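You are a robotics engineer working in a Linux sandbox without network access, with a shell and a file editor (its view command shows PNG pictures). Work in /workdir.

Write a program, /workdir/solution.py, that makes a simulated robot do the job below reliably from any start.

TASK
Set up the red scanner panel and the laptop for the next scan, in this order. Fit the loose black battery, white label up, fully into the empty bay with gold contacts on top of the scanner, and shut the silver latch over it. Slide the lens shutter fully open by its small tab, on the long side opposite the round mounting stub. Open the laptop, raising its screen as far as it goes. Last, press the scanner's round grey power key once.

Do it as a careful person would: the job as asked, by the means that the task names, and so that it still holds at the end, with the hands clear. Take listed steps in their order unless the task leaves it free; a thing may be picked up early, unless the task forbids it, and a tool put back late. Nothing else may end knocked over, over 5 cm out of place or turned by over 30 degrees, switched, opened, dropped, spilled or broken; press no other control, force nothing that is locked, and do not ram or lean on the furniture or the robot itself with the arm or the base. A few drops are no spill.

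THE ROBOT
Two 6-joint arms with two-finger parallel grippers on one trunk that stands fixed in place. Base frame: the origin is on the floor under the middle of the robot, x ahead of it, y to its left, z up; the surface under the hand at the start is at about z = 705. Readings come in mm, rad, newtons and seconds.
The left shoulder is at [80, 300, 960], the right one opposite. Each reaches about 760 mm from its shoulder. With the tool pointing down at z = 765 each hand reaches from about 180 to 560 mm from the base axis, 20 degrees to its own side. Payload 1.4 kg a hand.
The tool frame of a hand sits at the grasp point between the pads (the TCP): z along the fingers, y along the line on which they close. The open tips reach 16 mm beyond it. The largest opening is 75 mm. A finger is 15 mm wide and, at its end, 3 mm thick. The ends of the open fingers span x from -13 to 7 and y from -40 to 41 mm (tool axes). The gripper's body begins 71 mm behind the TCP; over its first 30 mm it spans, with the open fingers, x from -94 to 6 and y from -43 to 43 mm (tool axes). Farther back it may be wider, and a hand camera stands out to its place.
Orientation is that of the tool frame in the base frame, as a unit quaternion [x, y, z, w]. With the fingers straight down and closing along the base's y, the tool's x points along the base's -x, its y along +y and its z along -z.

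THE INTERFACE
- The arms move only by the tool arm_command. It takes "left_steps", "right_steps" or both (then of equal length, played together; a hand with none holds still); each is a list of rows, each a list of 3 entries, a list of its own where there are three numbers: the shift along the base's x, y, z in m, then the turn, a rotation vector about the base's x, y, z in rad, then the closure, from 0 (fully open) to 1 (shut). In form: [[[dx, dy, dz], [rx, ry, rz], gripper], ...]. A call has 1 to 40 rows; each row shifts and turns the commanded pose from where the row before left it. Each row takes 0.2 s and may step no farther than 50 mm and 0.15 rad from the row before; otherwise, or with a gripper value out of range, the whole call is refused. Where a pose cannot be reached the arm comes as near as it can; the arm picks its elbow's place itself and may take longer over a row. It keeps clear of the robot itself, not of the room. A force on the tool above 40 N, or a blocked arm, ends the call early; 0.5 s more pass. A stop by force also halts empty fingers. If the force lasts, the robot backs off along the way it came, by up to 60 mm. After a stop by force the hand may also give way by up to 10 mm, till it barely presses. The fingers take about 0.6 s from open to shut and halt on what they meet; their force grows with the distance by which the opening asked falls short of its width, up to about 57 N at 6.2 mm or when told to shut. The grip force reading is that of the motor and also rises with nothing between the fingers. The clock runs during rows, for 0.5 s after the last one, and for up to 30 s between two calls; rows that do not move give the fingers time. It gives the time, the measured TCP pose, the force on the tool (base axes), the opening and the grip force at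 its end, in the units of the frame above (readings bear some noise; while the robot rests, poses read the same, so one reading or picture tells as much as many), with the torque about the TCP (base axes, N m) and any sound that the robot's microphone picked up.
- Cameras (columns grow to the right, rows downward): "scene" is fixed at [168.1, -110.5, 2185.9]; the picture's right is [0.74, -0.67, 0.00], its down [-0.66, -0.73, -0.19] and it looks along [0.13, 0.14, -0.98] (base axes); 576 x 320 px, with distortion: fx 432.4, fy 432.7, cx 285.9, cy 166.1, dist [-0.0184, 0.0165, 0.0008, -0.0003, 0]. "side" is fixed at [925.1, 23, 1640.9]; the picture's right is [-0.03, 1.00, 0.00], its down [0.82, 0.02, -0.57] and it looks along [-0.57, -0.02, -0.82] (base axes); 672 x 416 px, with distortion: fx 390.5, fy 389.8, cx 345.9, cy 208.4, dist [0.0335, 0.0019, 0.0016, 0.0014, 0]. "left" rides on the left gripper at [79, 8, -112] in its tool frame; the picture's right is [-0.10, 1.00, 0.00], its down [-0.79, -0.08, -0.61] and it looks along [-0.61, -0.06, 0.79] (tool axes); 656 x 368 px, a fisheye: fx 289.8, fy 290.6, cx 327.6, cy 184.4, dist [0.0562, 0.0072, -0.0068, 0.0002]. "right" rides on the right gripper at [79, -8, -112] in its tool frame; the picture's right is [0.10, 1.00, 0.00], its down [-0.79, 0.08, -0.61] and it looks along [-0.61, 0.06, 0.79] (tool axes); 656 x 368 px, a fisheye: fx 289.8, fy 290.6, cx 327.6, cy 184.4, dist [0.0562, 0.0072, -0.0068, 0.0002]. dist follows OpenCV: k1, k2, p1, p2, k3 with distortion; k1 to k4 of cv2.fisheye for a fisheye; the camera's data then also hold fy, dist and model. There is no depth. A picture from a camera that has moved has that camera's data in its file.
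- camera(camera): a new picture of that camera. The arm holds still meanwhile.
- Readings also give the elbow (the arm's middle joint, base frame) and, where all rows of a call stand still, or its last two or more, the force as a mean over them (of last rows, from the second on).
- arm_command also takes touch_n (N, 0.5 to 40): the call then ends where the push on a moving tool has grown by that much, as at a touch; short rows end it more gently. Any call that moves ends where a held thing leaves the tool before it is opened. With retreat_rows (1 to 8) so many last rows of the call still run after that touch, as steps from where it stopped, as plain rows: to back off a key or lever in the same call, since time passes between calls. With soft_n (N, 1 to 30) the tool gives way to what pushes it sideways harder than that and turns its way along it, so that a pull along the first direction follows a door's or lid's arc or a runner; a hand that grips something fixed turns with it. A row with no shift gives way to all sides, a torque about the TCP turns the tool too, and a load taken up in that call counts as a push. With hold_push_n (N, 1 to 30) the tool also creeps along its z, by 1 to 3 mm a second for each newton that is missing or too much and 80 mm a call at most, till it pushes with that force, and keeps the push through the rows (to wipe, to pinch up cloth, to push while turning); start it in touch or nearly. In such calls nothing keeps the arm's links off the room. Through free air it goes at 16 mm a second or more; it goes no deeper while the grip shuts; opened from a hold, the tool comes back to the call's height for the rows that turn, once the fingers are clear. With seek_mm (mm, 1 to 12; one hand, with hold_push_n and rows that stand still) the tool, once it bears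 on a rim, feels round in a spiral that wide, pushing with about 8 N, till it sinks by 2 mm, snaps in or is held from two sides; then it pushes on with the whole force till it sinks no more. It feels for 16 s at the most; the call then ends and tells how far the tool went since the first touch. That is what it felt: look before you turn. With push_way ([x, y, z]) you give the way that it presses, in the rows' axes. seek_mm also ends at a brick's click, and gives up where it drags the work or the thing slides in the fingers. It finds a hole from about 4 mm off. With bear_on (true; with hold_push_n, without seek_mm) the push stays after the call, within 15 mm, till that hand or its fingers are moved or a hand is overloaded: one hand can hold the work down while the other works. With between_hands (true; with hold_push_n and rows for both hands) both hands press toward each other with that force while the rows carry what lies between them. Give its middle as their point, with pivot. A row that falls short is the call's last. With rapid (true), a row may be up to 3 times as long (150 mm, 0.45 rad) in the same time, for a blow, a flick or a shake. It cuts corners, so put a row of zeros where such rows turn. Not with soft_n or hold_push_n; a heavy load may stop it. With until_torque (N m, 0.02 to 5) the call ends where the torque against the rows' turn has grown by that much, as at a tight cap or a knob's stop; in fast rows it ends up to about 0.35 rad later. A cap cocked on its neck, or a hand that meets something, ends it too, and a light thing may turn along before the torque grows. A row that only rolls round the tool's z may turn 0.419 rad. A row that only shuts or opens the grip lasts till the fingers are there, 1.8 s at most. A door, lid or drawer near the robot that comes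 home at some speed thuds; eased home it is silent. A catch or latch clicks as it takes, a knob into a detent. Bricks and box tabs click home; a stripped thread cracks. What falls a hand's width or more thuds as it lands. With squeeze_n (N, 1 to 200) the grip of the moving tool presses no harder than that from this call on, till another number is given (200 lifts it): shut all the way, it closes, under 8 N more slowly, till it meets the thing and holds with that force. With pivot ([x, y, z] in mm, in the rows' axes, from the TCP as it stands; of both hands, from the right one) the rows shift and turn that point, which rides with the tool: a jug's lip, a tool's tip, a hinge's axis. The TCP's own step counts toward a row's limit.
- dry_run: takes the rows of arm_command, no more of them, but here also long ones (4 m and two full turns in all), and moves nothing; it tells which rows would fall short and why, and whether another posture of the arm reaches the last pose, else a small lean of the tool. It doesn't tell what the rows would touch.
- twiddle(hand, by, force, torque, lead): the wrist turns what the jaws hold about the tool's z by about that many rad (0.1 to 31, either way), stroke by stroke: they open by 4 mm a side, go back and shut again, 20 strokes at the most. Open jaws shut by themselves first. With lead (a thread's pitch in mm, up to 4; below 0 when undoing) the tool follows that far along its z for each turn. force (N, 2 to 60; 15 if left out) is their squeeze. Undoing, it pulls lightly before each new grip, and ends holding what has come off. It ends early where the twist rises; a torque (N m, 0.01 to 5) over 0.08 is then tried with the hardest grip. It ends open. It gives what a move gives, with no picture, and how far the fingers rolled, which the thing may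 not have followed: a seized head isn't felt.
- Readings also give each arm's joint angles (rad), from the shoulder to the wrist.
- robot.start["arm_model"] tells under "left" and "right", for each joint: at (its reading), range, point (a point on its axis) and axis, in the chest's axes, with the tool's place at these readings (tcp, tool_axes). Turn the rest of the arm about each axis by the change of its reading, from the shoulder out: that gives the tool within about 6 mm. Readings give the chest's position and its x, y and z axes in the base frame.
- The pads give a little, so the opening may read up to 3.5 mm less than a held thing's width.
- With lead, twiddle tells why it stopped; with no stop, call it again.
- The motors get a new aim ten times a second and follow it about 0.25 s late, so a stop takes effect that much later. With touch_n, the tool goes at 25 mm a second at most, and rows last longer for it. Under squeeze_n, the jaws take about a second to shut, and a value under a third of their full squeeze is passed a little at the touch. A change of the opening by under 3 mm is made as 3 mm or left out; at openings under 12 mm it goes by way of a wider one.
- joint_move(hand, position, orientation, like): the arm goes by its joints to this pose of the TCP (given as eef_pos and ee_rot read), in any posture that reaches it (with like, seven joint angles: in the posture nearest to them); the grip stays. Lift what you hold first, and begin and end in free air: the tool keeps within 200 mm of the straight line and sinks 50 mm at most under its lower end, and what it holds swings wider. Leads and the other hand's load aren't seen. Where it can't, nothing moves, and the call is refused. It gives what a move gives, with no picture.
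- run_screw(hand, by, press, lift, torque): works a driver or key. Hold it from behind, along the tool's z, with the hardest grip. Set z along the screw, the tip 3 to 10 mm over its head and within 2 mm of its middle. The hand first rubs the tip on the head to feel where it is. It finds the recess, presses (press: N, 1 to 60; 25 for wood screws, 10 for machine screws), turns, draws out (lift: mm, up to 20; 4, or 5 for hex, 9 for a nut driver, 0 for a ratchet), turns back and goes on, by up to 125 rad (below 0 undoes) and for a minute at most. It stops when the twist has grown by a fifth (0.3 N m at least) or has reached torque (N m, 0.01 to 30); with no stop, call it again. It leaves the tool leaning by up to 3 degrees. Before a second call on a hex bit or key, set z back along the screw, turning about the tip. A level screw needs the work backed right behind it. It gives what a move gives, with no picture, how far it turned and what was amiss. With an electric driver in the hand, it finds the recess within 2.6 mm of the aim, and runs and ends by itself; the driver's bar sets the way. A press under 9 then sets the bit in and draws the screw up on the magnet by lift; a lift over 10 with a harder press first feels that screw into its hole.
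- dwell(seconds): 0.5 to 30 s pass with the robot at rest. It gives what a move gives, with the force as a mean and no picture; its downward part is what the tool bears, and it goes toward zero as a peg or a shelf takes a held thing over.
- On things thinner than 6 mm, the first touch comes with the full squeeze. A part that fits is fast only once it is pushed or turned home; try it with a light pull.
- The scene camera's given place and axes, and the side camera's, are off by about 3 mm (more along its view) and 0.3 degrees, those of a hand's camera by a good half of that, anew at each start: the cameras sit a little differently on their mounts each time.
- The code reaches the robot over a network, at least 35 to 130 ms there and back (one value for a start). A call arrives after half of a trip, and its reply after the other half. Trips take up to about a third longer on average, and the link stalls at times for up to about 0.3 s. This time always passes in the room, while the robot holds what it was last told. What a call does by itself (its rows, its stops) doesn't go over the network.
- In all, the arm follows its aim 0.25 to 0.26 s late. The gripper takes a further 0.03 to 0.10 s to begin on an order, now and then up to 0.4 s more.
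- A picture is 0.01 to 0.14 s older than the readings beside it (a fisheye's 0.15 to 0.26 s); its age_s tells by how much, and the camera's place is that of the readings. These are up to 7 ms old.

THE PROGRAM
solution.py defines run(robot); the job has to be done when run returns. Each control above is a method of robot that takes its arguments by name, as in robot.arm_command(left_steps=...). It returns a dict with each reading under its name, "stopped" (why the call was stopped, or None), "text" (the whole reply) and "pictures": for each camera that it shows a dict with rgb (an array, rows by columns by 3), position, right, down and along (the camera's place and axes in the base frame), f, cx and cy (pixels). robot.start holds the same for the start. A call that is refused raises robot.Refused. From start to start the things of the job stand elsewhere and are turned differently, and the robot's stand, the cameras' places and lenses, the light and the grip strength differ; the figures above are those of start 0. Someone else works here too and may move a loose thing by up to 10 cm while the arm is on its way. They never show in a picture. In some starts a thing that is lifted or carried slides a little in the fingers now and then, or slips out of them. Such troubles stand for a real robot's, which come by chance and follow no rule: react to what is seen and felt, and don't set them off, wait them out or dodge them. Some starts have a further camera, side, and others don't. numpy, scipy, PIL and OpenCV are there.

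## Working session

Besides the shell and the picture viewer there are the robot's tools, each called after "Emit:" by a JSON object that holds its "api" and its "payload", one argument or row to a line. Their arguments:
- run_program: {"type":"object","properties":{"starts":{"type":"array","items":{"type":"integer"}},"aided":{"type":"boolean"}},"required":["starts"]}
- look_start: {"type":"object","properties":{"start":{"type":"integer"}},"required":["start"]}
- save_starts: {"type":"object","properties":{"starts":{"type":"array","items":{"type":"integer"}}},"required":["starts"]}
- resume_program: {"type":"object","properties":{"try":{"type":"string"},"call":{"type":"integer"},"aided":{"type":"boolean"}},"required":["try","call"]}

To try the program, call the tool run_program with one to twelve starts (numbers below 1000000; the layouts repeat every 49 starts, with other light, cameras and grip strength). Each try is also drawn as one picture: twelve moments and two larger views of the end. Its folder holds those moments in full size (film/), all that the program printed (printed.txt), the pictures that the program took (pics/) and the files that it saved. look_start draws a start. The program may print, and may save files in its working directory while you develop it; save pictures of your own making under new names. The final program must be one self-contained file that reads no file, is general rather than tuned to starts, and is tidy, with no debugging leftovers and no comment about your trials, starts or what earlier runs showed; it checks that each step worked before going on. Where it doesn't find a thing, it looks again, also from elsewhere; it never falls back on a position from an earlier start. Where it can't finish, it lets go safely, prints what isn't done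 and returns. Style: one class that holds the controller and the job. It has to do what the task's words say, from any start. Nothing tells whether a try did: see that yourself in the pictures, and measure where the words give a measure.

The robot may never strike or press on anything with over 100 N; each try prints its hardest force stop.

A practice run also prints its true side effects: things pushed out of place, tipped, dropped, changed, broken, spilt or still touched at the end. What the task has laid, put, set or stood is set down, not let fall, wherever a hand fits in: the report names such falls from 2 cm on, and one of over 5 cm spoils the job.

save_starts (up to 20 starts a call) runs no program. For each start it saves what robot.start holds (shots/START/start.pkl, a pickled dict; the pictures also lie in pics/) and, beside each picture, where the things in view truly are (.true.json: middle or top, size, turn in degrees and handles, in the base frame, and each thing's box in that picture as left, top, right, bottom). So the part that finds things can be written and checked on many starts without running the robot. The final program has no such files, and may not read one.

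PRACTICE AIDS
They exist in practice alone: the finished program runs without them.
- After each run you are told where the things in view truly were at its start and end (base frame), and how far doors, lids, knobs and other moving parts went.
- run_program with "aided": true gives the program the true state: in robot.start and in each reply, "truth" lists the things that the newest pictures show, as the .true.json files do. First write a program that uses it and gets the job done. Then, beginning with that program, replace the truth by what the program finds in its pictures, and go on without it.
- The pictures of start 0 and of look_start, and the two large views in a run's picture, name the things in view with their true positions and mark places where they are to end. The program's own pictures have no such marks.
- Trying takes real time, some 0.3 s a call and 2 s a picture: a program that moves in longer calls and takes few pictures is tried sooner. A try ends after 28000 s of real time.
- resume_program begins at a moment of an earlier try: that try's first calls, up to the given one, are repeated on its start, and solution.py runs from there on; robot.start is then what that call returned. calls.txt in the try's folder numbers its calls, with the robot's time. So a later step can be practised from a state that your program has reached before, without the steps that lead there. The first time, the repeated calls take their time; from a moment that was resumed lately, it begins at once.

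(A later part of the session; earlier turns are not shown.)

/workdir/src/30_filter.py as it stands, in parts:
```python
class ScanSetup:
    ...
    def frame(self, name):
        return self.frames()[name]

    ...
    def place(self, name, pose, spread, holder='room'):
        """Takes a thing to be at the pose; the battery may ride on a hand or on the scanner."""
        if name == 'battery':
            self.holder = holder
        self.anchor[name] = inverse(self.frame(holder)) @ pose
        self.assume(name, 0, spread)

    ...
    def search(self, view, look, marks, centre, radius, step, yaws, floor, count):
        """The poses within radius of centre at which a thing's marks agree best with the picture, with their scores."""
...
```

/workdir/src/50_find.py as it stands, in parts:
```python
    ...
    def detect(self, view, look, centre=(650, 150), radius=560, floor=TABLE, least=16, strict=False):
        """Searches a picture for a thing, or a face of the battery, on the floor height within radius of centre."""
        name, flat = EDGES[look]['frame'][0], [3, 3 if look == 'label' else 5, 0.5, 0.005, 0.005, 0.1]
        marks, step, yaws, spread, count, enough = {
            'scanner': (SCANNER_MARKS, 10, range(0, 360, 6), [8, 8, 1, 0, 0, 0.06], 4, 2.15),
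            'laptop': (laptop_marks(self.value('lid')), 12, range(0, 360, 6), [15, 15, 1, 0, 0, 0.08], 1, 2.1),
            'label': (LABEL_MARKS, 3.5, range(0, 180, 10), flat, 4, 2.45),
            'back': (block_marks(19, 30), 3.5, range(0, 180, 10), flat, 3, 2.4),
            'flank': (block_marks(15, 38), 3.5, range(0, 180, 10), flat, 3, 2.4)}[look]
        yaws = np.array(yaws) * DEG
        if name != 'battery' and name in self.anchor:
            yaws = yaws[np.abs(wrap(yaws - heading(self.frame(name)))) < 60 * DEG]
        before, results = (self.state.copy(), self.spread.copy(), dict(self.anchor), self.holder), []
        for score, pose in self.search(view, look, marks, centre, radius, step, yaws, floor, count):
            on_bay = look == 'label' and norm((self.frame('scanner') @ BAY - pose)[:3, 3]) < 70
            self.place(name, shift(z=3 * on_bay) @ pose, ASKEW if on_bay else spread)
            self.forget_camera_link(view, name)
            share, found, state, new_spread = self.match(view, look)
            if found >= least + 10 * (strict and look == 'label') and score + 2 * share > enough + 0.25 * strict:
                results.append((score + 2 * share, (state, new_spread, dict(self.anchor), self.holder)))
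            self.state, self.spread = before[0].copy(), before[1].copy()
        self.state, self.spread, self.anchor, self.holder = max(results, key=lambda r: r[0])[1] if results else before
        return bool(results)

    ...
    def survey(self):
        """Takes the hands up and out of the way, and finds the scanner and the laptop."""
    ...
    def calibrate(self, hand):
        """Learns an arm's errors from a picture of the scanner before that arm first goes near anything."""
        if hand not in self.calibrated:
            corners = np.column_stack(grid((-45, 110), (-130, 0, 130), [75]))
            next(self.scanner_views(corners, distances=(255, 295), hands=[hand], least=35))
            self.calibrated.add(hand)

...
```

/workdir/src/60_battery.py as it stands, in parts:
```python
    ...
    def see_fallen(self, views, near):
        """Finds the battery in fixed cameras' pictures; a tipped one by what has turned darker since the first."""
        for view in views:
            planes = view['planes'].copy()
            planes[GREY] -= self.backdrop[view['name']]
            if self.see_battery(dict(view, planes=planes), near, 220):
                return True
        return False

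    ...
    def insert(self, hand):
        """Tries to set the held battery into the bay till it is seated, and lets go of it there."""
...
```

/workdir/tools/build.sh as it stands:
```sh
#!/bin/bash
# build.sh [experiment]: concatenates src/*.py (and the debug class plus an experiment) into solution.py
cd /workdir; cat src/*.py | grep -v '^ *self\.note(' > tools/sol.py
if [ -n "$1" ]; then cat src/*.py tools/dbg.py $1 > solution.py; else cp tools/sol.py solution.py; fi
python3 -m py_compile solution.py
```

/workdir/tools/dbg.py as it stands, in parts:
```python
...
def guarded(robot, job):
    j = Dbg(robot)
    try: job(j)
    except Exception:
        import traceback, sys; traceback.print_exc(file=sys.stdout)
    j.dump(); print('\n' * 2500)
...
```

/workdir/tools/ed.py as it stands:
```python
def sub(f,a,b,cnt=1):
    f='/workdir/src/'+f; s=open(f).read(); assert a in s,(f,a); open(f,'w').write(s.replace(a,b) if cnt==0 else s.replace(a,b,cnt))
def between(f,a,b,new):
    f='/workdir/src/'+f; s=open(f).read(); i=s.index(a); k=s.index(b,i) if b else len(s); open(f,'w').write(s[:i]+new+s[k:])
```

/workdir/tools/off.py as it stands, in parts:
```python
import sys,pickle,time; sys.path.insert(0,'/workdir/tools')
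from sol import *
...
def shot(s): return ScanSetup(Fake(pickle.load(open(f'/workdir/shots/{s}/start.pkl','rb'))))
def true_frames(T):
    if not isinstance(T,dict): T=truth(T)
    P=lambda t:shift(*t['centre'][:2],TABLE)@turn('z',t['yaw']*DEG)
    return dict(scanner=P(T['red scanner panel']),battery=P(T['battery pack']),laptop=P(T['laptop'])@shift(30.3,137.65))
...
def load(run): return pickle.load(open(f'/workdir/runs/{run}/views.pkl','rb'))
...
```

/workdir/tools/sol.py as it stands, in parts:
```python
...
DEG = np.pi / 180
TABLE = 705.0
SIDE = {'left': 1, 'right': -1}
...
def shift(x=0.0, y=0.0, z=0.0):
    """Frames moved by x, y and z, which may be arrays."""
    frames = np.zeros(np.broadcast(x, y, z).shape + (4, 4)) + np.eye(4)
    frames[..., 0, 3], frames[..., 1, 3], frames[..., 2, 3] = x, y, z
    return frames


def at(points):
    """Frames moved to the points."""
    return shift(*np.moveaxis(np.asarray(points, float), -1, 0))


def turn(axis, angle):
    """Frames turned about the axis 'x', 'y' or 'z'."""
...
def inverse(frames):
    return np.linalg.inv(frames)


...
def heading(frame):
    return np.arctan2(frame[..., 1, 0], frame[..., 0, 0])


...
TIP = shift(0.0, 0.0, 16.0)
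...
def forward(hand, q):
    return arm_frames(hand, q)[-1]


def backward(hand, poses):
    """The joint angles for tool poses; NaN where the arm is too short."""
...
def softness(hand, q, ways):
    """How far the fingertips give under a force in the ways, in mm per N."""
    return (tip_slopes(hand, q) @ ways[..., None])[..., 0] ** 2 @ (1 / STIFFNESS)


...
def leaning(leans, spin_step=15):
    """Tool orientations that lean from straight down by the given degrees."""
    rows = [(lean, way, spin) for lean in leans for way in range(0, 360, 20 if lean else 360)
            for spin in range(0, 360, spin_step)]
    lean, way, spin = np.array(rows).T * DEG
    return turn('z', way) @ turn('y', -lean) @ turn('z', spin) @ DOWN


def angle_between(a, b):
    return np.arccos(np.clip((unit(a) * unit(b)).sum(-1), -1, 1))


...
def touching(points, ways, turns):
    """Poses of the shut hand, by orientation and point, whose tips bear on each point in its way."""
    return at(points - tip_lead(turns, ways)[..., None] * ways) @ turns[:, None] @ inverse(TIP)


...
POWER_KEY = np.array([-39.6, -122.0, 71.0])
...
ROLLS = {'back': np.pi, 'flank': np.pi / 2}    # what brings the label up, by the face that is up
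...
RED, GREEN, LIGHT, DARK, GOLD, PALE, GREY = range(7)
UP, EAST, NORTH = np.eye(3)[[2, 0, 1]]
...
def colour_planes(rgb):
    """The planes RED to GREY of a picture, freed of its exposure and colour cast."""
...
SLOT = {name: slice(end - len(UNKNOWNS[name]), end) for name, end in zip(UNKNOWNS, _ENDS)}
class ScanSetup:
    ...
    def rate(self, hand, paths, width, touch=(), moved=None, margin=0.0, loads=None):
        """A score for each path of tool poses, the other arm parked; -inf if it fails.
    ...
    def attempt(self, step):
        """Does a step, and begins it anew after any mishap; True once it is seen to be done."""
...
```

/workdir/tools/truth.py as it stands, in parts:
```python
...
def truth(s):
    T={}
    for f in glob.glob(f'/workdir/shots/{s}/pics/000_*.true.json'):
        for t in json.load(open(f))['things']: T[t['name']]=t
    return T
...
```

```bash
cd /workdir && python3 - <<'E'
import sys; sys.path.insert(0,'/workdir/tools')
from ed import *
sub('60_battery.py',"dict(view, planes=planes), near, 220)","dict(view, planes=planes, leeway=0.4), near, 220)")
sub('50_find.py',"""        yaws = np.array(yaws) * DEG
""","""        yaws, enough = np.array(yaws) * DEG, enough - view.get('leeway', 0) * (look in ROLLS)
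""")
E
cat > exp/e43.py <<'E'
def run(robot):
    robot.start['pictures'] = {'scene': None, 'side': None}
    guarded(robot, job)
def job(j):
    j.closure['left'] = 1.0
    j.backdrop = {n.split('_')[1]: colour_planes(cv2.imread('/workdir/runs/072_start603/pics/%s.png' % n)[..., ::-1].copy())[GREY] for n in ('012_scene', '013_side')}
    j.survey()
    j.calibrate('left')
    j.taken_from = shift(300, 200, TABLE) @ turn('z', -np.pi / 2)
    j.place('battery', shift(290, 130, TABLE + 90), [5] * 3 + [0.05] * 3)
    print('result', j.attempt(j.fit_battery))
    print(j.truth.get('battery pack'))
E
tools/build.sh exp/e43.py
```

```text
(no output)
```

Emit:
{"api": "resume_program", "payload": {
  "try": "072_start603",
  "call": 30,
  "aided": true
}}

```text
start 603: the program ran to its end; ended at 216 s after 89 calls; force stops 0; side effects: none; picture: runs/076_start603/film.png
truly, at the start (base frame, mm): red scanner panel middle [286.0, -70.0, 755.0], turned -21.0 degrees; battery latch middle [294.0, -16.0, 811.0], turned to 90.0 degrees (shut 0.0, open 90.0); lens shutter middle [399.0, -127.0, 742.0], slid to 0.0 (shut 0.0, open 34.0); laptop lid middle [737.0, 140.0, 815.0], turned to 30.0 degrees (shut 0.0, open 110.0); scanner power key middle [206.0, -170.0, 775.0], slid to -0.0 (shut 0.0, open 2.0); battery pack middle [300.0, 200.0, 720.0], turned -90.0 degrees; scanner scan key middle [220.0, -132.0, 775.0], slid to -0.0 (shut 0.0, open 2.0); laptop space key middle [698.0, 196.0, 738.0], slid to -0.0 (shut 0.0, open 2.0); laptop middle [714.0, 168.0, 725.0], turned -87.0 degrees; laptop escape key middle [788.0, 316.0, 738.0], slid to -0.0 (shut 0.0, open 2.0); laptop cord middle [616.0, 431.0, 540.0]; laptop enter key middle [742.0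, 60.0, 738.0], slid to -0.0 (shut 0.0, open 2.0)
truly, at the end (base frame, mm): red scanner panel middle [286.0, -70.0, 755.0], turned -21.0 degrees; battery latch middle [294.0, -16.0, 811.0], turned to 90.0 degrees (shut 0.0, open 90.0); lens shutter middle [399.0, -127.0, 742.0], slid to 0.0 (shut 0.0, open 34.0); laptop lid middle [737.0, 140.0, 815.0], turned to 30.0 degrees (shut 0.0, open 110.0); scanner power key middle [206.0, -170.0, 775.0], slid to -0.0 (shut 0.0, open 2.0); battery pack middle [282.0, 44.0, 789.0], turned -21.0 degrees; scanner scan key middle [220.0, -132.0, 775.0], slid to -0.0 (shut 0.0, open 2.0)
truly, parts that move: battery latch turns from 0 (shut) to 90 (open) degrees: 90 at the start, 90 to 90 on the way, 90 at the end; lens shutter slides from 0 (shut) to 34 (open) mm: 0 at the start, 0 to 0 on the way, 0 at the end; laptop lid turns from 0 (shut) to 110 (open) degrees: 30 at the start, 30 to 30 on the way, 30 at the end; scanner power key slides from 0 (shut) to 2 (open) mm: -0 at the start, -0 to -0 on the way, -0 at the end; scanner scan key slides from 0 (shut) to 2 (open) mm: -0 at the start, -0 to -0 on the way, -0 at the end; laptop space key slides from 0 (shut) to 2 (open) mm: -0 at the start, -0 to -0 on the way, -0 at the end; laptop escape key slides from 0 (shut) to 2 (open) mm: -0 at the start, -0 to -0 on the way, -0 at the end; laptop enter key slides from 0 (shut) to 2 (open) mm: -0 at the start, -0 to -0 on the way, -0 at the end
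```

```bash
cd /workdir; grep -v '^$' runs/076_start603/printed.txt | cut -c1-170 | head -110
```

```text
  see 4 left ('scanner',) 0.99 133 True
  detect scene back True
  see 7 left ('scanner',) 0.99 66 True
on top l t54 err [1.3 0.6 5.2] [ 0.3 -0.4  0. ] F [0.3, 0.8, 10.5] w 0.0 46.1
drawn l t57 err [-14.4  -8.6   4.3] [-2.3  3.7 -0.2] F [-4.6, -1.7, 7.5] w 0.0 46.3
  see 8 left ('scanner',) 0.75 6 False
  detect left flank False
  detect left flank False
  detect left flank True
pick flank left pitch -20 [ 0.  0. 29.] battery at [304.4 150.6 705.    0.    0.  -69. ]
  see 9 left ('scanner',) 0.83 49 True
  see 9 left ('flank',) 0.88 30 True
  see 10 left ('scanner', 'latch') 1.00 48 True
set down at [  62.    95.5  113.2   41.7 -100.9 -100.9]
  see 11 left ('scanner', 'latch') 0.83 95 True
pick end right pitch -30 [ 0. 10. 28.] battery at [374.9  10.6 821.1  78.4 -53.7 -49.1]
  see 11 right ('right',) 0.64 36 False
  see 12 right ('scanner',) 0.99 114 True
  see 13 right ('scanner',) 0.00 0 False
  see 13 right ('back',) 0.42 14 False
  see 14 right ('scanner', 'latch') 0.66 52 True
set down at [  19.6 -103.3   71.2   -0.    -0.    -0.4]
  see 15 right ('scanner', 'latch') 0.86 60 True
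  see 18 right ('scanner',) 0.98 64 True
pick label right pitch 0 [ 0.  0. 28.] battery at [ 262.5 -173.7  775.6   -0.     0.   -21.4]
  see 19 right ('scanner',) 0.93 57 True
  see 19 right ('label',) 1.00 36 True
  see 20 right ('scanner',) 0.94 46 True
  see 20 right ('label',) 1.00 36 True
  see 21 right ('label',) 1.00 36 True
  see 21 right ('scanner', 'latch') 0.79 45 True
  see 22 right ('label',) 1.00 36 True
  see 22 right ('scanner', 'latch') 1.00 77 True
  see 23 right ('label',) 1.00 36 True
  see 23 right ('scanner', 'latch') 0.94 72 True
hover in bay [ 5.1 -3.5 18.  -4.7 -9.   0.1]
down in bay [ 4.4 -3.8 10.2 -4.9 -9.   0.4]
  HEARD 210.7 snap
in in bay [-0.8  2.2  0.8  0.   0.3 -0.1]
  see 24 right ('label',) 1.00 36 True
  see 24 right ('scanner', 'latch') 0.88 72 True
end in bay [-0.   0.4  1.5  0.  -0.1  0. ]
  see 25 right ('scanner', 'label') 1.00 82 True
left in bay [ 0.   0.3  1.5 -0.1 -0.1 -0. ]
result True
{'name': 'battery pack', 'centre': [282.0, 44.0, 789.0], 'size': [38.0, 84.0, 30.0], 'yaw': -21.0, 'tilt': 0, 'foot_top_z': [774.0, 804.0]}
```

```bash
cd /workdir; ls exp | tr '\n' ' '; tail -25 runs/072_start611/calls.txt; cat exp/e30.py 2>/dev/null | head -80
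```

```text
all.py e1.py e10.py e11.py e12.py e13.py e14.py e15.py e16.py e17.py e18.py e19.py e2.py e20.py e21.py e22.py e23.py e24.py e25.py e26.py e27.py e28.py e29.py e3.py e30.py e4.py e40.py e41.py e42.py e43.py e5.py e6.py e7.py e8.py e9.py keylib.py 232 333.6 s camera
233 335.5 s arm_command
234 335.6 s camera
235 336.5 s arm_command
236 340.9 s arm_command
237 341.1 s camera
238 341.2 s camera
239 341.4 s camera
240 341.6 s camera
241 345.3 s arm_command
242 345.4 s camera
243 346.9 s arm_command
244 347.0 s camera
245 350.4 s arm_command
246 350.5 s camera
247 351.8 s arm_command
248 352.8 s arm_command
249 353.8 s arm_command
250 353.9 s camera
251 355.1 s arm_command
252 356.7 s arm_command
253 358.1 s arm_command
254 361.1 s arm_command
255 361.2 s camera
256 364.8 s arm_command

def trials(j, hand, pose, variants, rounds):
    j.closure[hand] = 1.0
    def peek():
        view = ScanSetup.look(j, hand); ScanSetup.correct(j, view, 'scanner')
        for camera in ('side', 'scene', None):
            if view['name'] != hand: ScanSetup.correct(j, view, 'scanner')
            pixels = project(view, carry(inverse(j.camera_frame(view)) @ j.frame('scanner'), DISPLAY))
            blue = (-sample(view['planes'][GOLD], pixels) - 0.15 * sample(view['planes'][LIGHT], pixels))[sample(view['free'], pixels) > 0.9]
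            if len(blue) > 5 or camera is None: break
            if camera in j.fixed_cameras: view = ScanSetup.look(j, camera)
        return np.median(blue) > 0.035, np.median(blue)
    def raw(aims, **o):
        q = np.vstack([j.aim[hand], aims]); poses = forward(hand, q)
        rows = [[((b - a)[:3, 3] / 1000).tolist(), rotation_between(a, b).tolist(), j.closure[hand]] for a, b in zip(poses, poses[1:])]
        for k in range(0, len(rows), 40): ScanSetup.take_readings(j, j.robot.arm_command(**{hand + '_steps': rows[k:k + 40]}, **o))
        for aim in q[1:]:
            j.trail[hand] = np.clip(j.trail[hand] + aim - j.aim[hand], -SLACK, SLACK); j.aim[hand] = aim
        if j.readings['stopped'] or 'out of reach' in j.readings['text']:
            j.aim[hand], j.trail[hand] = j.read_joints(hand), np.zeros(6); return False
        return True
    def ramp(corners, pace, still=1):
        q = spaced(hand, np.vstack([j.aim[hand], corners]), pace)[1:]
        return np.vstack([q] + [q[-1]] * still)
    def settle(pose, within, n):
        for _ in range(n):
            if j.miss(hand, pose) > within: raw(ramp(j.aims(hand, [pose]), 12))
    def top(q):
        aim = forward(hand, q); way = unit((arm_frames(hand, q)[0] - aim)[:3, 3] * [1, 1, 0])
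        return backward(hand, at(115 * UP + 20 * way) @ aim)
    j.travel(hand, j.frame('scanner') @ shift(z=45) @ pose, 0)
    settle(j.frame('scanner') @ shift(z=22) @ pose, 1.5, 3)
    lit = peek()[0]; P = {k: '' for k in variants}
    out = unit((j.frame('scanner') @ pose)[:3, 2] * [1, 1, 0]); soft = softness(hand, j.joints(hand), UP)
    print('levers', tip_slopes(hand, j.joints(hand))[:, 2].round(), 'out in tool', (out @ (j.frame('scanner') @ pose)[:3, :3]).round(2), 'soft %.1f' % soft)
    for r in range(rounds):
      for name, (offset, pace, peck) in variants.items():
        middle = j.frame('scanner') @ shift(z=-2) @ pose; down = at(offset * out) @ middle
        hover = j.wanted_joints(hand, shift(z=35) @ middle)
        pace = pace or np.clip(4.2 * soft - 4.5, 6, 17)
        settle(shift(z=12) @ down, 1.5, 3); j.heard = ''
        e0 = ((j.tool(hand) - middle) @ TIP)[:3, 3]
        aims = j.aims(hand, [down])
        if peck:
            q = ramp(aims + [aims[-1] - peck / soft * j.give(hand, UP)], pace, 0)
            ok = raw(np.vstack([q] + [top(q[-1])] * 3), rapid=True); e1 = e0
        else:
            ok = raw(ramp(aims + [aims[-1] - 8 * j.give(hand, UP)], pace))
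            e1 = ((j.tool(hand) - middle) @ TIP)[:3, 3]
            raw([top(j.aim[hand])] * 3, rapid=True)
        heard = j.heard
        j.doubt('scanner', NUDGED)
        raw(ramp([hover], 30, 2))
        settle(shift(z=22) @ middle, 2.5, 2)
        end, value = peek()
        P[name] += ('.' if end != lit else 'X' if 'click' in heard else '0') + ('' if ok else 's')
        print('T', name, P[name][-2:].strip('s')[-1], 'hover %.1f %.1f end %.1f %.1f' % (e0 @ out, e0[2], e1 @ out, e1[2]), '%.2f' % value, ok, heard); lit = end
    for k, v in P.items(): print('SUM %-10s %2d %s' % (k, v.count('X'), v))
def seeing_pose(j, lean):
    scanner = j.frame('scanner')
    turns = turn('z', -heading(scanner)) @ leaning((lean,))
    poses = touching(POWER_KEY, -UP[None], turns)
    right, down, _ = np.moveaxis(unit(carry(inverse(shift(z=10) @ poses[:, 0] @ CAMERA), DISPLAY)), -1, 0)
    shown = ((np.abs(right) < 0.8) & (np.abs(down) < 0.5) & (down < np.maximum(np.abs(right) - 0.25, 0))).mean(1)
    hand, index = j.best_path(scanner @ shift(z=np.array([45, 0])) @ poses, 100 * (shown < 0.3), 0, touch=('strip', 'scanner'), margin=2)
    print(hand, 'shown', shown[index])
    return hand, poses[index, 0]

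def run(robot): guarded(robot, job)
def job(j):
    j.survey(); j.attempt(j.fit_battery); j.attempt(j.shut_latch)
    hand, pose = j.plan_far_key()
    j.calibrate(hand)
    hand, pose = seeing_pose(j, 22)
    j.calibrate(hand)
    trials(j, hand, pose, {'now': (0, 0, 0), 'out5': (5, 0, 0), 'slow': (0, 9, 0), 'slow5': (5, 9, 0), 'peck5': (3, 0, 5), 'peck12': (3, 0, 12)}, 10)
```

```bash
cd /workdir && python3 - <<'E'
import glob,re,collections
S=collections.defaultdict(list)
for f in sorted(glob.glob('runs/0[4-7]*/printed.txt')):
    n=int(f[5:8]); t=open(f).read()
    ks=re.findall(r'^key (\d+) (\w) t',t,re.M)
    if ks and 'DONE open the laptop' in t:
        st=int(re.search(r'start(\d+)',f)[1])
        S[ks[0][0]].append((n,st%49,ks[0][1],len(ks)))
for k,v in sorted(S.items(),key=lambda x:int(x[0])):
    w=[x for x in v if x[0]>=48]
    print('lean',k,len(w),'repeats',[x for x in w if x[3]>1],'layouts',sorted({x[1] for x in w}))
E
ls runs/072_start611/pics | tail -40 | grep json | tr '\n' ' '
cat > v/t_k.py <<'E'
import glob
for s in range(600,612):
    out=[]
    for f in sorted(glob.glob(f'/workdir/runs/072_start{s}/pics/*_[lr]*.json'))[-14:]:
        v=json.load(open(f)); h=f.split('_')[-1][:-5]
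        g=at(v['position']); g[:3,:3]=np.array([v['right'],v['down'],v['along']]).T
        j=shot(0) if not out else j
        p=j.robot.pics[h]; g0=at(p['position']); g0[:3,:3]=np.array([p['right'],p['down'],p['along']]).T
        T=g@inverse(inverse(forward(h,j.read[h]))@g0); tip=(T@TIP)[:3,3]
        out.append('%s%s lean %.0f tip %s'%(os.path.basename(f)[:3],h[0],angle_between(T[:3,2],-UP)/DEG,tip.round()) if 770<tip[2]<815 else '')
    print(s,[o for o in out if o][-4:])
E
tools/build.sh; tools/py < v/t_k.py
```

```text
lean 0 36 repeats [(55, 31, 'l', 2), (56, 1, 'r', 2)] layouts [1, 3, 4, 5, 6, 7, 9, 10, 13, 14, 15, 21, 23, 26, 27, 28, 30, 31, 32, 34, 35, 37, 38, 41, 42, 43, 44, 45, 46]
lean 8 4 repeats [] layouts [16, 19, 33, 34]
lean 16 19 repeats [(49, 29, 'l', 2), (65, 39, 'l', 2), (70, 29, 'l', 2)] layouts [8, 17, 18, 24, 29, 36, 39, 47]
208_left.json 209_scene.json 210_side.json 212_left.json 248_left.json 249_scene.json 250_side.json 252_left.json 256_left.json 262_left.json 265_left.json 268_scene.json 269_side.json 270_scene.json 271_side.json 273_right.json 275_right.json 277_right.json 281_right.json 287_right.json 600 ['105l lean 10 tip [449. -12. 796.]', '125l lean 20 tip [440.  35. 812.]', '255r lean 1 tip [ 344. -180.  797.]']
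601 ['111r lean 7 tip [286.  31. 794.]', '237l lean 66 tip [468. 266. 778.]', '291r lean 1 tip [473. -77. 799.]']
602 ['074l lean 20 tip [535.  73. 786.]', '111l lean 9 tip [326.  38. 787.]', '133l lean 21 tip [336.   1. 802.]', '201l lean 2 tip [368. 238. 797.]']
603 []
604 ['089l lean 9 tip [320. 110. 795.]', '112l lean 39 tip [292. 136. 796.]', '212l lean 64 tip [467. 266. 770.]', '264l lean 7 tip [483. -18. 796.]']
605 ['253l lean 16 tip [597.  22. 798.]', '292r lean 21 tip [ 419. -138.  808.]', '296l lean 64 tip [414.  17. 786.]', '321l lean 39 tip [436. -84. 791.]']
606 ['322r lean 61 tip [ 356. -146.  773.]', '359r lean 67 tip [ 445. -114.  798.]', '403r lean 22 tip [ 588. -176.  815.]', '406l lean 65 tip [663.  96. 780.]']
607 ['103l lean 9 tip [409. 253. 789.]', '124l lean 20 tip [381. 264. 803.]', '194l lean 7 tip [529.  79. 794.]', '200l lean 20 tip [426.  97. 815.]']
608 ['111r lean 9 tip [ 248. -130.  787.]', '249l lean 66 tip [488. 191. 777.]', '280r lean 2 tip [ 452. -100.  798.]']
609 ['120l lean 9 tip [362. 118. 789.]', '141l lean 39 tip [346. 147. 796.]', '295r lean 2 tip [474. -51. 800.]']
610 ['093r lean 11 tip [427. -96. 804.]', '111r lean 41 tip [ 463. -115.  795.]', '269l lean 3 tip [ 214. -150.  800.]']
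611 ['212l lean 69 tip [488. 186. 782.]', '256l lean 4 tip [ 212. -203.  809.]', '281r lean 1 tip [ 226. -182.  795.]']
```

```bash
cd /workdir && sed -n 215,256p runs/072_start611/calls.txt | tr '\n' ';'; echo; for r in 055_start374 056_start* 065_start* 070_start470 049_start*; do for d in runs/$r; do if [ $(grep -c '^key [0-9]' $d/printed.txt) -gt 1 ]; then echo == $d; grep -v '^$' $d/printed.txt | sed -n '/DONE open the laptop/,$p' | grep -v '  see ' | cut -c1-170 | head -14; fi; done; done
```

```text
215 311.4 s arm_command;216 313.1 s arm_command;217 316.8 s arm_command;218 316.9 s camera;219 317.1 s camera;220 317.2 s camera;221 322.1 s arm_command;222 322.2 s camera;223 323.7 s arm_command;224 324.8 s arm_command;225 325.8 s arm_command;226 325.9 s camera;227 327.4 s arm_command;228 328.4 s arm_command;229 330.3 s arm_command;230 331.7 s arm_command;231 333.5 s arm_command;232 333.6 s camera;233 335.5 s arm_command;234 335.6 s camera;235 336.5 s arm_command;236 340.9 s arm_command;237 341.1 s camera;238 341.2 s camera;239 341.4 s camera;240 341.6 s camera;241 345.3 s arm_command;242 345.4 s camera;243 346.9 s arm_command;244 347.0 s camera;245 350.4 s arm_command;246 350.5 s camera;247 351.8 s arm_command;248 352.8 s arm_command;249 353.8 s arm_command;250 353.9 s camera;251 355.1 s arm_command;252 356.7 s arm_command;253 358.1 s arm_command;254 361.1 s arm_command;255 361.2 s camera;256 364.8 s arm_command;
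== runs/055_start374
DONE open the laptop t326
key 0 l t335 err [ 0.5  0.3 12.6] [-0.1 -0.2 -0. ] F [-0.4, -0.1, 1.4] w 0.0 0.1
  HEARD 336.2 click
  !! left 336.2 stopped in row 4 (left hand): the force on the tool passed its limit at 40 N (the readings are from after the stop); the commanded pose is now the measure
key l t336 err [ 0.1  1.5 -0.1] [0.2 0.1 0.1] F [2.5, -1.7, 1.5] w 0.0 0.0
key l t338 err [-10.6  12.6 121. ] [-0.7 -0.8  0.1] F [-2.2, 1.3, 0.8] w 0.0 0.1
display 72 [0.   0.01 0.03] t340
display 72 [0.   0.01 0.03] t342
key 0 l t352 err [ 1.5 -0.1 10.8] [-0.1 -0.3 -0.1] F [-1.5, 0.9, -0.3] w 0.0 0.1
  HEARD 354.0 click
key l t354 err [ 0.9 -0.8 -0.2] [ 0.  -0.2 -0.1] F [0.8, -0.7, 10.0] w 0.0 0.3
key l t355 err [-18.7  20.4  92.2] [2.1 1.4 0. ] F [-1.1, 0.7, -1.2] w 0.0 0.1
display 72 [0.13 0.14 0.25] t358
DONE press the power key t358
== runs/056_start393
DONE open the laptop t426
  HEARD 441.8 click
key 0 r t442 err [-0.1 -0.3  8.6] [ 0.1 -0.2  0. ] F [3.8, 3.0, -0.6] w 0.0 39.9
key r t445 err [-0.1  0.   4.3] [-0.2  0.   0.1] F [2.7, 0.9, 14.8] w 0.0 40.4
key r t446 err [-26.1 -18.3  79.8] [-2.8  3.1 -0. ] F [1.4, 1.1, -0.7] w 0.0 40.0
display 72 [-0. -0.  0.] t448
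display 71 [-0. -0. -0.] t450
key 0 r t455 err [-0.2 -0.3 11.6] [-0.   0.2  0.1] F [-0.9, -0.7, 1.5] w 0.0 39.8
  HEARD 456.8 click
key r t457 err [0.1 0.1 6.2] [-0.2 -0.1  0.1] F [-0.5, -0.6, 12.4] w 0.0 40.0
key r t458 err [-26.5 -15.2  92.1] [-1.6  1.9  0.1] F [-1.6, -0.7, -1.5] w 0.0 39.8
display 69 [0.1  0.11 0.23] t460
DONE press the power key t460
All is done.
== runs/065_start431
DONE open the laptop t219
key 16 l t228 err [ 0.7 -0.2 13. ] [-0.2 -0.3 -0.1] F [1.7, -1.0, 1.9] w 0.0 37.5
  HEARD 230.0 click
key l t230 err [-3.   1.9 -1.2] [ 0.5  0.6 -0.1] F [0.0, 1.1, 9.9] w 0.0 37.2
key l t231 err [-54.6  26.5  52.6] [5.  9.2 0.1] F [-0.9, 0.9, -0.2] w 0.0 37.8
display 72 [0.   0.   0.02] t233
display 72 [0.   0.01 0.03] t234
key 16 l t243 err [-0.3  0.2 12.3] [ 0.1  0.  -0.2] F [-8.3, 3.0, 1.3] w 0.0 37.1
  HEARD 244.8 click
key l t245 err [-0.2  1.8 -0.2] [0.5 0.  0.2] F [-8.9, 3.1, 10.2] w 0.0 37.6
key l t246 err [-52.   25.5  55.4] [4.8 8.6 0.4] F [-1.2, 0.3, -1.0] w 0.0 37.8
display 72 [0.1  0.11 0.25] t248
DONE press the power key t248
All is done.
== runs/070_start470
DONE open the laptop t431
key 16 l t439 err [-0.5 -0.4 11. ] [-0.1  0.  -0. ] F [-4.1, 1.8, 0.9] w 0.0 36.3
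  HEARD 441.1 click
key l t441 err [-3.2  1.2 -0.5] [ 0.5  0.5 -0.2] F [-10.1, 4.9, 9.2] w 0.0 36.6
key l t442 err [-53.6  29.3  59.3] [ 5.5  8.4 -0.1] F [-1.8, 1.0, -1.1] w 0.0 36.6
display 62 [-0.    0.02  0.17] t445
display 64 [-0.01 -0.01 -0.01] t447
 t447
Mishap: the display stays dark
display 72 [-0.02 -0.01 -0.01] t460
display 72 [-0.01 -0.01 -0.01] t461
key 16 l t477 err [-1.3  0.8  9.7] [0.3 0.4 0. ] F [-5.6, 2.2, -1.0] w 0.0 37.1
  HEARD 479.0 click
key l t479 err [-0.8  1.7  0.2] [0.6 0.4 0. ] F [-5.1, 2.4, 9.6] w 0.0 36.7
== runs/049_start323
DONE open the laptop t495
key 16 l t505 err [-2.7  0.8  8.8] [0.1 0.1 0.1] F [-6.0, 2.9, -1.6] w 0.0 37.3
  HEARD 507.0 click
key l t507 err [-0.3  1.9  0. ] [0.7 0.4 0. ] F [-0.6, 0.9, 7.6] w 0.0 37.4
key l t508 err [-45.8  24.3  61.5] [4.8 7.8 0. ] F [-0.1, 0.5, -0.8] w 0.0 37.2
display 68 [0.01 0.03 0.12] t511
display 66 [0.   0.   0.01] t513
key 16 l t526 err [ 0.6 -0.7 13.1] [-0.1 -0.2 -0.1] F [0.3, -0.1, 0.8] w 0.0 36.9
  HEARD 528.2 click
key l t528 err [-2.4  0.1 -0.9] [0.2 1.  0.3] F [3.2, -3.0, 9.6] w 0.0 37.1
key l t530 err [-54.7  28.5  51.3] [4.4 9.4 0.7] F [-0.3, 1.3, -0.7] w 0.0 36.7
display 72 [0.14 0.17 0.31] t532
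DONE press the power key t532
drag scanner right hold [142.4  46.   48.  155.9  -0.  -90. ] load [-10.4   6.    0. ] to [-112.2   19.4    0.     0.     0.    40.4] t532
```

```bash
cd /workdir && for f in $(grep -l '^SUM' runs/*/printed.txt); do echo "== $f $(grep -h -E 'levers|soft' $f | grep -v push | head -3 | cut -c1-120 | tr '\n' ' ')"; grep -h '^SUM' $f | cut -c1-70 | tr '\n' '|'; echo; done | cut -c1-420 | tail -90
```

```text
== runs/045_start269/printed.txt levers [   0. -580. -364. -128.   -5.   22.] 
SUM now         4 ..X..X..X..X|SUM slow        5 X....X.XX.2.X|SUM fast        0 ......s......|SUM axis        3 ..X..XX.....|SUM axisfast    5 XXX....X.X..|SUM hold        7 .X.X..XXXX.X|SUM lift        0 ...............|SUM liftwrist   2 ..X........X...|SUM liftout     1 ....X.........|SUM liftin      1 ......X.......|SUM wrist       3 X.......X...X.|
== runs/046_start0/printed.txt levers [   0. -350. -184.   41.  -11.   -1.] 
SUM no display|
== runs/046_start11/printed.txt levers [   0. -136. -166.   23.  -35.    0.] 
SUM no display|
== runs/046_start24/printed.txt levers [   0. -574. -328.  -77.  -40.   11.] 
SUM no display|
== runs/046_start27/printed.txt levers [   0. -568. -329.  -79.  -43.   11.] 
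SUM no display|
== runs/046_start34/printed.txt levers [   0. -564. -324.  -74.   57.  -10.] 
SUM no display|
== runs/046_start39/printed.txt levers [   0. -572. -334.  -86.  -41.   12.] 
SUM no display|
== runs/047_start0/printed.txt levers [   0. -346. -184.   41.  -15.    0.] 
SUM now         0 ..............|SUM f10         0 ..s............|SUM f14         0 ....s..s......s..|SUM f19         0 .s...s..s....s..s..|SUM step        0 ...s.s.s...s.s...s..|SUM lift        1 .................X..................................|
== runs/047_start24/printed.txt levers [   0. -577. -332.  -81.  -44.   11.] 
SUM now         3 ..X......X2.X.2.|SUM f10         6 XX2..X2..X.XX...|SUM f14         1 ...X..........|SUM f19         0 ..s............|SUM step        1 ..2.....X......s|SUM lift        1 ...............................X....................|
== runs/047_start34/printed.txt levers [   0. -501. -263.  -12.   68.    3.] 
SUM now         1 .......X......|SUM f10         0 ..............|SUM f14         1 .X............|SUM f19         0 ..............|SUM step        1 ....Xs.........|SUM lift        0 ....................................................|
== runs/047_start39/printed.txt levers [   0. -568. -327.  -76.  -43.   10.] 
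SUM now         4 X....X..X.X...|SUM f10         3 ..X........XX.|SUM f14         0 ..............|SUM f19         2 X.......X...s..|SUM step        4 .s.Xs2..s..X2...sX.sX|SUM lift        0 ....................................................|
== runs/047_start73/printed.txt levers [   0. -579. -332.  -81.  -43.   11.] 
SUM now         3 .X2.X....X.....|SUM f10         5 ..X.XsX.X2.....X2|SUM f14         2 ...........XX2.|SUM f19         0 ...s........s...|SUM step        4 XX2Xs........2.X2.|SUM lift        2 .......................................X............|
== runs/059_start407/printed.txt side -1 [15.  17.1] eye [-51.  77. 266.] soft [7.8 3.6 2.6] 
SUM force X....|SUM pos ...X.|SUM old XXX|
== runs/060_start255/printed.txt side -1 [15.9 19.2] eye [-51. 196. 240.] soft [7.3 6.4 1.8] 
SUM force .....|SUM pos X....|SUM old X..|
== runs/060_start265/printed.txt side -1 [15.9 19.2] eye [-45.  51. 261.] soft [8.4 4.  2.1] side -1 [15.9 19.2] eye [-45.  51. 266.] soft [8.4 4.  2. ] 
SUM force ...X|SUM pos .XXX|SUM old XXX|SUM force .....|SUM pos ..XXX|SUM old X..|
== runs/060_start302/printed.txt side -1 [13.7 19.2] eye [-47. 190. 250.] soft [6.4 7.5 3.2] side -1 [12.1 19.2] eye [-51. 183. 242.] soft [6.3 7.4 3.2] side -1 [12.3 19.2] eye [-48. 182. 255.] soft [6.4 7.3 3.2] 
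SUM force ..|SUM pos ..|SUM old .|SUM force ..|SUM pos .X|SUM old .|SUM force .|SUM pos .|
== runs/060_start333/printed.txt side -1 [ 9.5 14. ] eye [-41.  83. 264.] soft [7.6 4.6 3.9] 
SUM force XXXXX|SUM pos XXXXX|SUM old ..X|
== runs/060_start375/printed.txt side 1 [15.9 15.3] eye [-47.  -7. 218.] soft [7.4 7.4 4.2] 
SUM force .....|SUM pos .....|SUM old ...|
== runs/060_start399/printed.txt side -1 [15.9 19.2] eye [-47. 189. 251.] soft [6.6 7.2 2.8] 
SUM force ...XX|SUM pos ...XX|SUM old ...|
== runs/060_start415/printed.txt side -1 [15.9 19.2] eye [-51.  60. 261.] soft [8.1 4.8 2.8] 
SUM force .....|SUM pos .....|SUM old ...|
== runs/060_start436/printed.txt side -1 [15.9 19.2] eye [-52.  57. 256.] soft [8.4 4.6 2.6] 
SUM force .....|SUM pos .....|SUM old X.X|
== runs/061_start333/printed.txt side -1 [ 9.2 14. ] eye [-47.  68. 271.] soft [7.6 4.8 4. ] 
SUM A XXXX|SUM B XXXX|SUM C XX..|
== runs/061_start407/printed.txt side -1 [15.9 19.4] eye [-51.  90. 268.] soft [7.2 3.  3. ] 
SUM A XXXX|SUM B .XXX|SUM C XXXX|
== runs/062_start255/printed.txt side -1 [15.9 19.4] eye [-52. 193. 234.] soft [7.4 6.4 1.8] 
SUM F ....|SUM B ....|SUM C ....|
== runs/062_start265/printed.txt side -1 [15.9 19.4] eye [-51.  41. 264.] soft [8.4 4.1 2.1] 
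SUM F ..XX|SUM B ..XX|SUM C ..X.|
== runs/062_start333/printed.txt side -1 [ 9.7 14.5] eye [-41.  76. 267.] soft [7.5 4.6 4. ] 
SUM F .XXX|SUM B X.XX|SUM C ...X|
== runs/062_start399/printed.txt side -1 [15.9 19.4] eye [-49. 178. 249.] soft [6.6 7.3 2.8] 
SUM F ....|SUM B .X..|SUM C ....|
== runs/062_start407/printed.txt side -1 [15.6 17.8] eye [-51.  72. 268.] soft [7.6 3.5 2.8] 
SUM F ..X.|SUM B XXXX|SUM C XXXX|
== runs/062_start436/printed.txt side -1 [15.9 19.4] eye [-55.  48. 257.] soft [8.3 4.6 2.7] 
SUM F ....|SUM B ...X|SUM C ...X|
== runs/063_start333/printed.txt side -1 [ 9.9 16.3] eye [-43.  77. 261.] soft [7.7 4.7 3.8] 
SUM G .|SUM F .|
== runs/063_start407/printed.txt side -1 [16.3 19.2] eye [-48.  79. 267.] soft [7.8 3.6 2.6] side -1 [16.3 20.8] eye [-44.  15. 245.] soft [5.7 8.2 2.6] 
SUM G ...|SUM F ...|SUM H ...|SUM G ...|SUM F ...|SUM H X..|
== runs/066_start269/printed.txt soft 6.917110850625521 levers [   0. -582. -352. -105.  -17.   18.] 
SUM now         0 ............|SUM rest22      5 X.X2.X.X..X2..|SUM rest14      2 ....X2....X..2|SUM rest7       3 ....X.X.2..X.|SUM lift        0 ................................................|
== runs/066_start406/printed.txt soft 2.200417854659634 levers [   0. -300. -253.  -64.    4.    1.] 
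SUM now         1 ..........X.|SUM rest22      1 .....X......|SUM rest14      0 ............|SUM rest7       1 .......X....|SUM lift        0 ................................................|
== runs/066_start411/printed.txt soft 5.078257678047496 levers [   0. -504. -313.  -80.   -9.   12.] 
SUM now         1 Xs...........|SUM rest22      4 .X....XX.X..|SUM rest14      3 ....XX.X....|SUM rest7       2 ......X...X.|SUM lift        0 ................................................|
== runs/066_start416/printed.txt soft 6.884947228273222 levers [   0. -581. -350. -103.  -16.   17.] 
SUM now         1 ......X.....|SUM rest22      5 .X...X.X.XX.|SUM rest14      2 .......X.X2..|SUM rest7       5 XX.X..X....X|SUM lift        0 ................................................|
== runs/066_start422/printed.txt soft 2.490995869491428 levers [   0. -258. -267.  -94.   -6.   16.] 
SUM now         0 ............|SUM rest22      0 ............|SUM rest14      3 .....X....XX|SUM rest7       3 ....X.....XX|SUM lift        0 ................................................|
== runs/066_start431/printed.txt soft 6.635448020431789 levers [   0. -565. -344. -101.  -12.   17.] 
SUM now        12 XXXXXXXXXXXX|SUM rest22     12 XXXXXXXXXXXX|SUM rest14     12 XXXXXXXXXXXX|SUM rest7      12 X2XXXXXXXXXXX|SUM lift        0 ................................................|
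== runs/071_start122/printed.txt levers [   0. -576. -340.  -94.  -67.   14.] out in tool [ 0.49 -0.79  0.38] soft 6.9 
SUM now         4 ..X..XX.X.|SUM out5        0 ..........s|SUM slow        0 ..........|SUM slow5       2 ....X...X.|SUM peck5       0 ....0.....|SUM peck12      5 X.X.X0.XsX.|
== runs/071_start24/printed.txt levers [   0. -577. -341.  -94.  -68.   14.] out in tool [ 0.48 -0.79  0.38] soft 7.0 
SUM now         3 .XX.X.....|SUM out5        0 ..........|SUM slow        1 ....X.....|SUM slow5       3 X.0X....X.|SUM peck5       0 ........0.|SUM peck12      1 ......X...|
== runs/071_start269/printed.txt levers [   0. -579. -341.  -94.  -68.   14.] out in tool [ 0.48 -0.79  0.38] soft 7.0 
SUM now         0 ..........s|SUM out5        1 ...s...X.0.|SUM slow        4 ....X..XXX|SUM slow5       1 ...X....0.|SUM peck5       1 0.Xs.0.....|SUM peck12      2 X.....X...|
== runs/071_start39/printed.txt levers [   0. -568. -336.  -89.  -41.   15.] out in tool [ 0.03 -0.93  0.36] soft 6.4 
SUM now         0 ...s.......|SUM out5        0 ..........|SUM slow        0 ..........|SUM slow5       1 ....X.....|SUM peck5       0 0...0..00.|SUM peck12      3 Xs.s..X....X|
== runs/071_start411/printed.txt levers [   0. -594. -352. -103.   35.  -15.] out in tool [0.22 0.9  0.37] soft 7.2 
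SUM now         0 ..........|SUM out5        1 .X........|SUM slow        5 .XX...XX.X|SUM slow5       1 ....X.....|SUM peck5       2 .0X.0...X.|SUM peck12      3 .X....X..X|
== runs/071_start416/printed.txt levers [   0. -578. -342.  -94.  -68.   14.] out in tool [ 0.48 -0.79  0.38] soft 7.0 
SUM now         2 ..Xs....X..|SUM out5        0 ..........s|SUM slow        2 X......X..|SUM slow5       3 X....X...X|SUM peck5       2 .......XX.|SUM peck12      3 ...X.X...X|
== runs/071_start73/printed.txt levers [   0. -575. -338.  -91.  -67.   14.] out in tool [ 0.48 -0.79  0.38] soft 6.9 
SUM now         2 ....XX....|SUM out5        1 0...X...0.|SUM slow        0 ..........|SUM slow5       2 ..X...X...|SUM peck5       1 ..X......0|SUM peck12      3 XXs..X.....|
== runs/071_start88/printed.txt levers [   0. -572. -342.  -96.  -42.   16.] out in tool [ 0.03 -0.93  0.37] soft 6.7 
SUM now         1 ..X..s...s..|SUM out5        2 X.s.....X..|SUM slow        0 ..........|SUM slow5       1 .....s..X..|SUM peck5       0 00.000..0.|SUM peck12      1 ....s....X.|
```

```bash
cd /workdir && ls shots | wc -l; cat > v/t_key2.py <<'E'
def plan(j,load):
    scanner=j.frame('scanner'); turns=turn('z',-heading(scanner))@leaning((0,8,16)); poses=touching(POWER_KEY,-UP[None],turns)
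    paths=scanner@shift(z=np.array([45,0]))@poses; out=[]
    for h in SIDE:
        s=j.rate(h,paths,0,touch=('strip','scanner'),margin=2,loads=None if not load else -load*UP)-30*angle_between(turns[:,:3,2],-UP)
        k=s.argmax()
        if np.isfinite(s[k]): out.append('%s %.1f l%.0f s%.1f'%(h[0],s[k],angle_between(turns[k,:3,2],-UP)/DEG,softness(h,backward(h,paths[k,1]),UP)))
    return ' | '.join(out)
for s in range(49):
    try: j=shot(s)
    except Exception: continue
    T=true_frames(s)
    for n in ('scanner','laptop'): j.place(n,T[n],[0]*6)
    j.state[SLOT['lid']]=130*DEG; j.state[SLOT['latch']]=90*DEG
    print(s,'%-44s'%plan(j,0),plan(j,7))
E
tools/py < v/t_key2.py
```

```text
60
0 l 21.0 l0 s2.1 | r 21.0 l0 s1.5              l 18.5 l0 s2.1 | r 19.1 l0 s1.5
1 l 13.3 l8 s5.0 | r 21.0 l0 s2.7              l 7.4 l8 s5.0 | r 17.8 l0 s2.7
2 r 21.0 l0 s2.9                               r 17.6 l0 s2.9
3 l 21.0 l0 s2.8 | r 18.9 l0 s4.0              l 17.6 l0 s2.8 | r 14.2 l0 s4.0
4 l 21.0 l0 s2.4 | r 21.0 l0 s3.2              l 18.2 l0 s2.3 | r 17.2 l0 s3.2
5 l 11.9 l16 s5.8 | r 21.0 l0 s0.9             l 5.2 l16 s5.8 | r 19.9 l0 s0.9
6 r 21.0 l0 s1.4                               r 19.3 l0 s1.4
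7 r 21.0 l0 s0.8                               r 19.9 l0 s0.8
8                                              
9 l 21.0 l0 s3.5 | r 21.0 l0 s2.8              l 16.8 l0 s3.5 | r 17.7 l0 s2.8
10 l 20.7 l0 s3.8 | r 21.0 l0 s1.7              l 16.2 l0 s3.8 | r 18.9 l0 s1.7
11 l 11.5 l16 s5.4 | r 21.0 l0 s0.7             l 5.1 l16 s5.4 | r 20.1 l0 s0.6
12 l 12.6 l16 s5.6 | r 21.0 l0 s1.5             l 6.3 l8 s5.2 | r 19.1 l0 s1.5
13 l 12.6 l16 s5.7 | r 21.0 l0 s3.3             l 6.2 l16 s5.4 | r 17.2 l0 s3.3
14 l 21.0 l0 s1.6                               l 19.0 l0 s1.6
15 l 21.0 l0 s3.7 | r 21.0 l0 s0.8              l 16.6 l0 s3.7 | r 19.9 l0 s0.8
16 l 16.8 l8 s4.6 | r 19.4 l0 s4.0              l 11.5 l8 s4.5 | r 14.7 l0 s4.0
17                                              
18                                              
19 l 17.9 l0 s4.1 | r 6.4 l16 s6.5              l 13.0 l0 s4.1 | r -1.2 l16 s6.5
20 l 12.6 l16 s5.8 | r 21.0 l0 s2.9             l 6.0 l16 s5.5 | r 17.6 l0 s2.9
21 l 15.4 l8 s4.9 | r 21.0 l0 s3.4              l 9.7 l8 s4.9 | r 17.0 l0 s3.4
22 l 21.0 l0 s3.5 | r 21.0 l0 s0.9              l 16.9 l0 s3.5 | r 19.8 l0 s0.9
23 l 18.8 l0 s3.9 | r 21.0 l0 s0.8              l 14.1 l0 s3.9 | r 19.9 l0 s0.8
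24 l 7.3 l16 s6.5                               l -0.3 l16 s6.5
25 l 10.9 l16 s5.9 | r 21.0 l0 s3.1             l 3.9 l16 s5.9 | r 17.4 l0 s3.1
26 l 21.0 l0 s2.0 | r 21.0 l0 s2.5              l 18.6 l0 s2.0 | r 18.0 l0 s2.5
27 r 7.8 l16 s6.3                               r 0.4 l16 s6.3
28 r 21.0 l0 s0.8                               r 19.9 l0 s0.8
29                                              
30 l 21.0 l0 s1.3 | r 17.9 l0 s4.1              l 19.4 l0 s1.3 | r 13.2 l0 s4.1
31 l 21.0 l0 s2.5 | r 21.0 l0 s2.6              l 18.0 l0 s2.5 | r 17.9 l0 s2.6
32 l 21.0 l0 s1.9                               l 18.7 l0 s1.9
33 l 13.9 l8 s5.0                               l 8.0 l8 s5.0
34 l 9.8 l16 s6.1 | r 12.6 l16 s5.7             l 2.6 l16 s6.1 | r 6.0 l16 s5.7
35 l 21.0 l0 s3.3 | r 21.0 l0 s1.0              l 17.1 l0 s3.3 | r 19.7 l0 s1.0
36                                              
37 l 20.7 l0 s3.8 | r 21.0 l0 s3.7              l 16.2 l0 s3.8 | r 16.7 l0 s3.7
38 l 16.8 l8 s4.6 | r 21.0 l0 s1.3              l 11.5 l8 s4.5 | r 19.3 l0 s1.3
39 l 9.7 l16 s6.2                               l 2.4 l16 s6.2
40 r 21.0 l0 s1.8                               r 18.8 l0 s1.8
41 l 17.5 l0 s4.1 | r 21.0 l0 s1.0              l 12.7 l0 s4.1 | r 19.7 l0 s1.0
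42 l 10.0 l16 s6.2 | r 21.0 l0 s0.8             l 2.7 l16 s6.2 | r 19.9 l0 s0.8
43 l 21.0 l0 s3.7 | r 21.0 l0 s0.8              l 16.6 l0 s3.7 | r 19.9 l0 s0.8
44 l 17.1 l0 s4.0 | r 21.0 l0 s0.9              l 12.4 l0 s4.0 | r 19.8 l0 s0.9
45 l 21.0 l0 s2.0 | r 21.0 l0 s1.6              l 18.7 l0 s1.9 | r 19.0 l0 s1.6
46 l 21.0 l0 s2.6 | r 21.0 l0 s3.2              l 17.9 l0 s2.6 | r 17.2 l0 s3.2
47                                              
48 l 21.0 l0 s2.2 | r 21.0 l0 s1.4              l 18.4 l0 s2.2 | r 19.3 l0 s1.4
```

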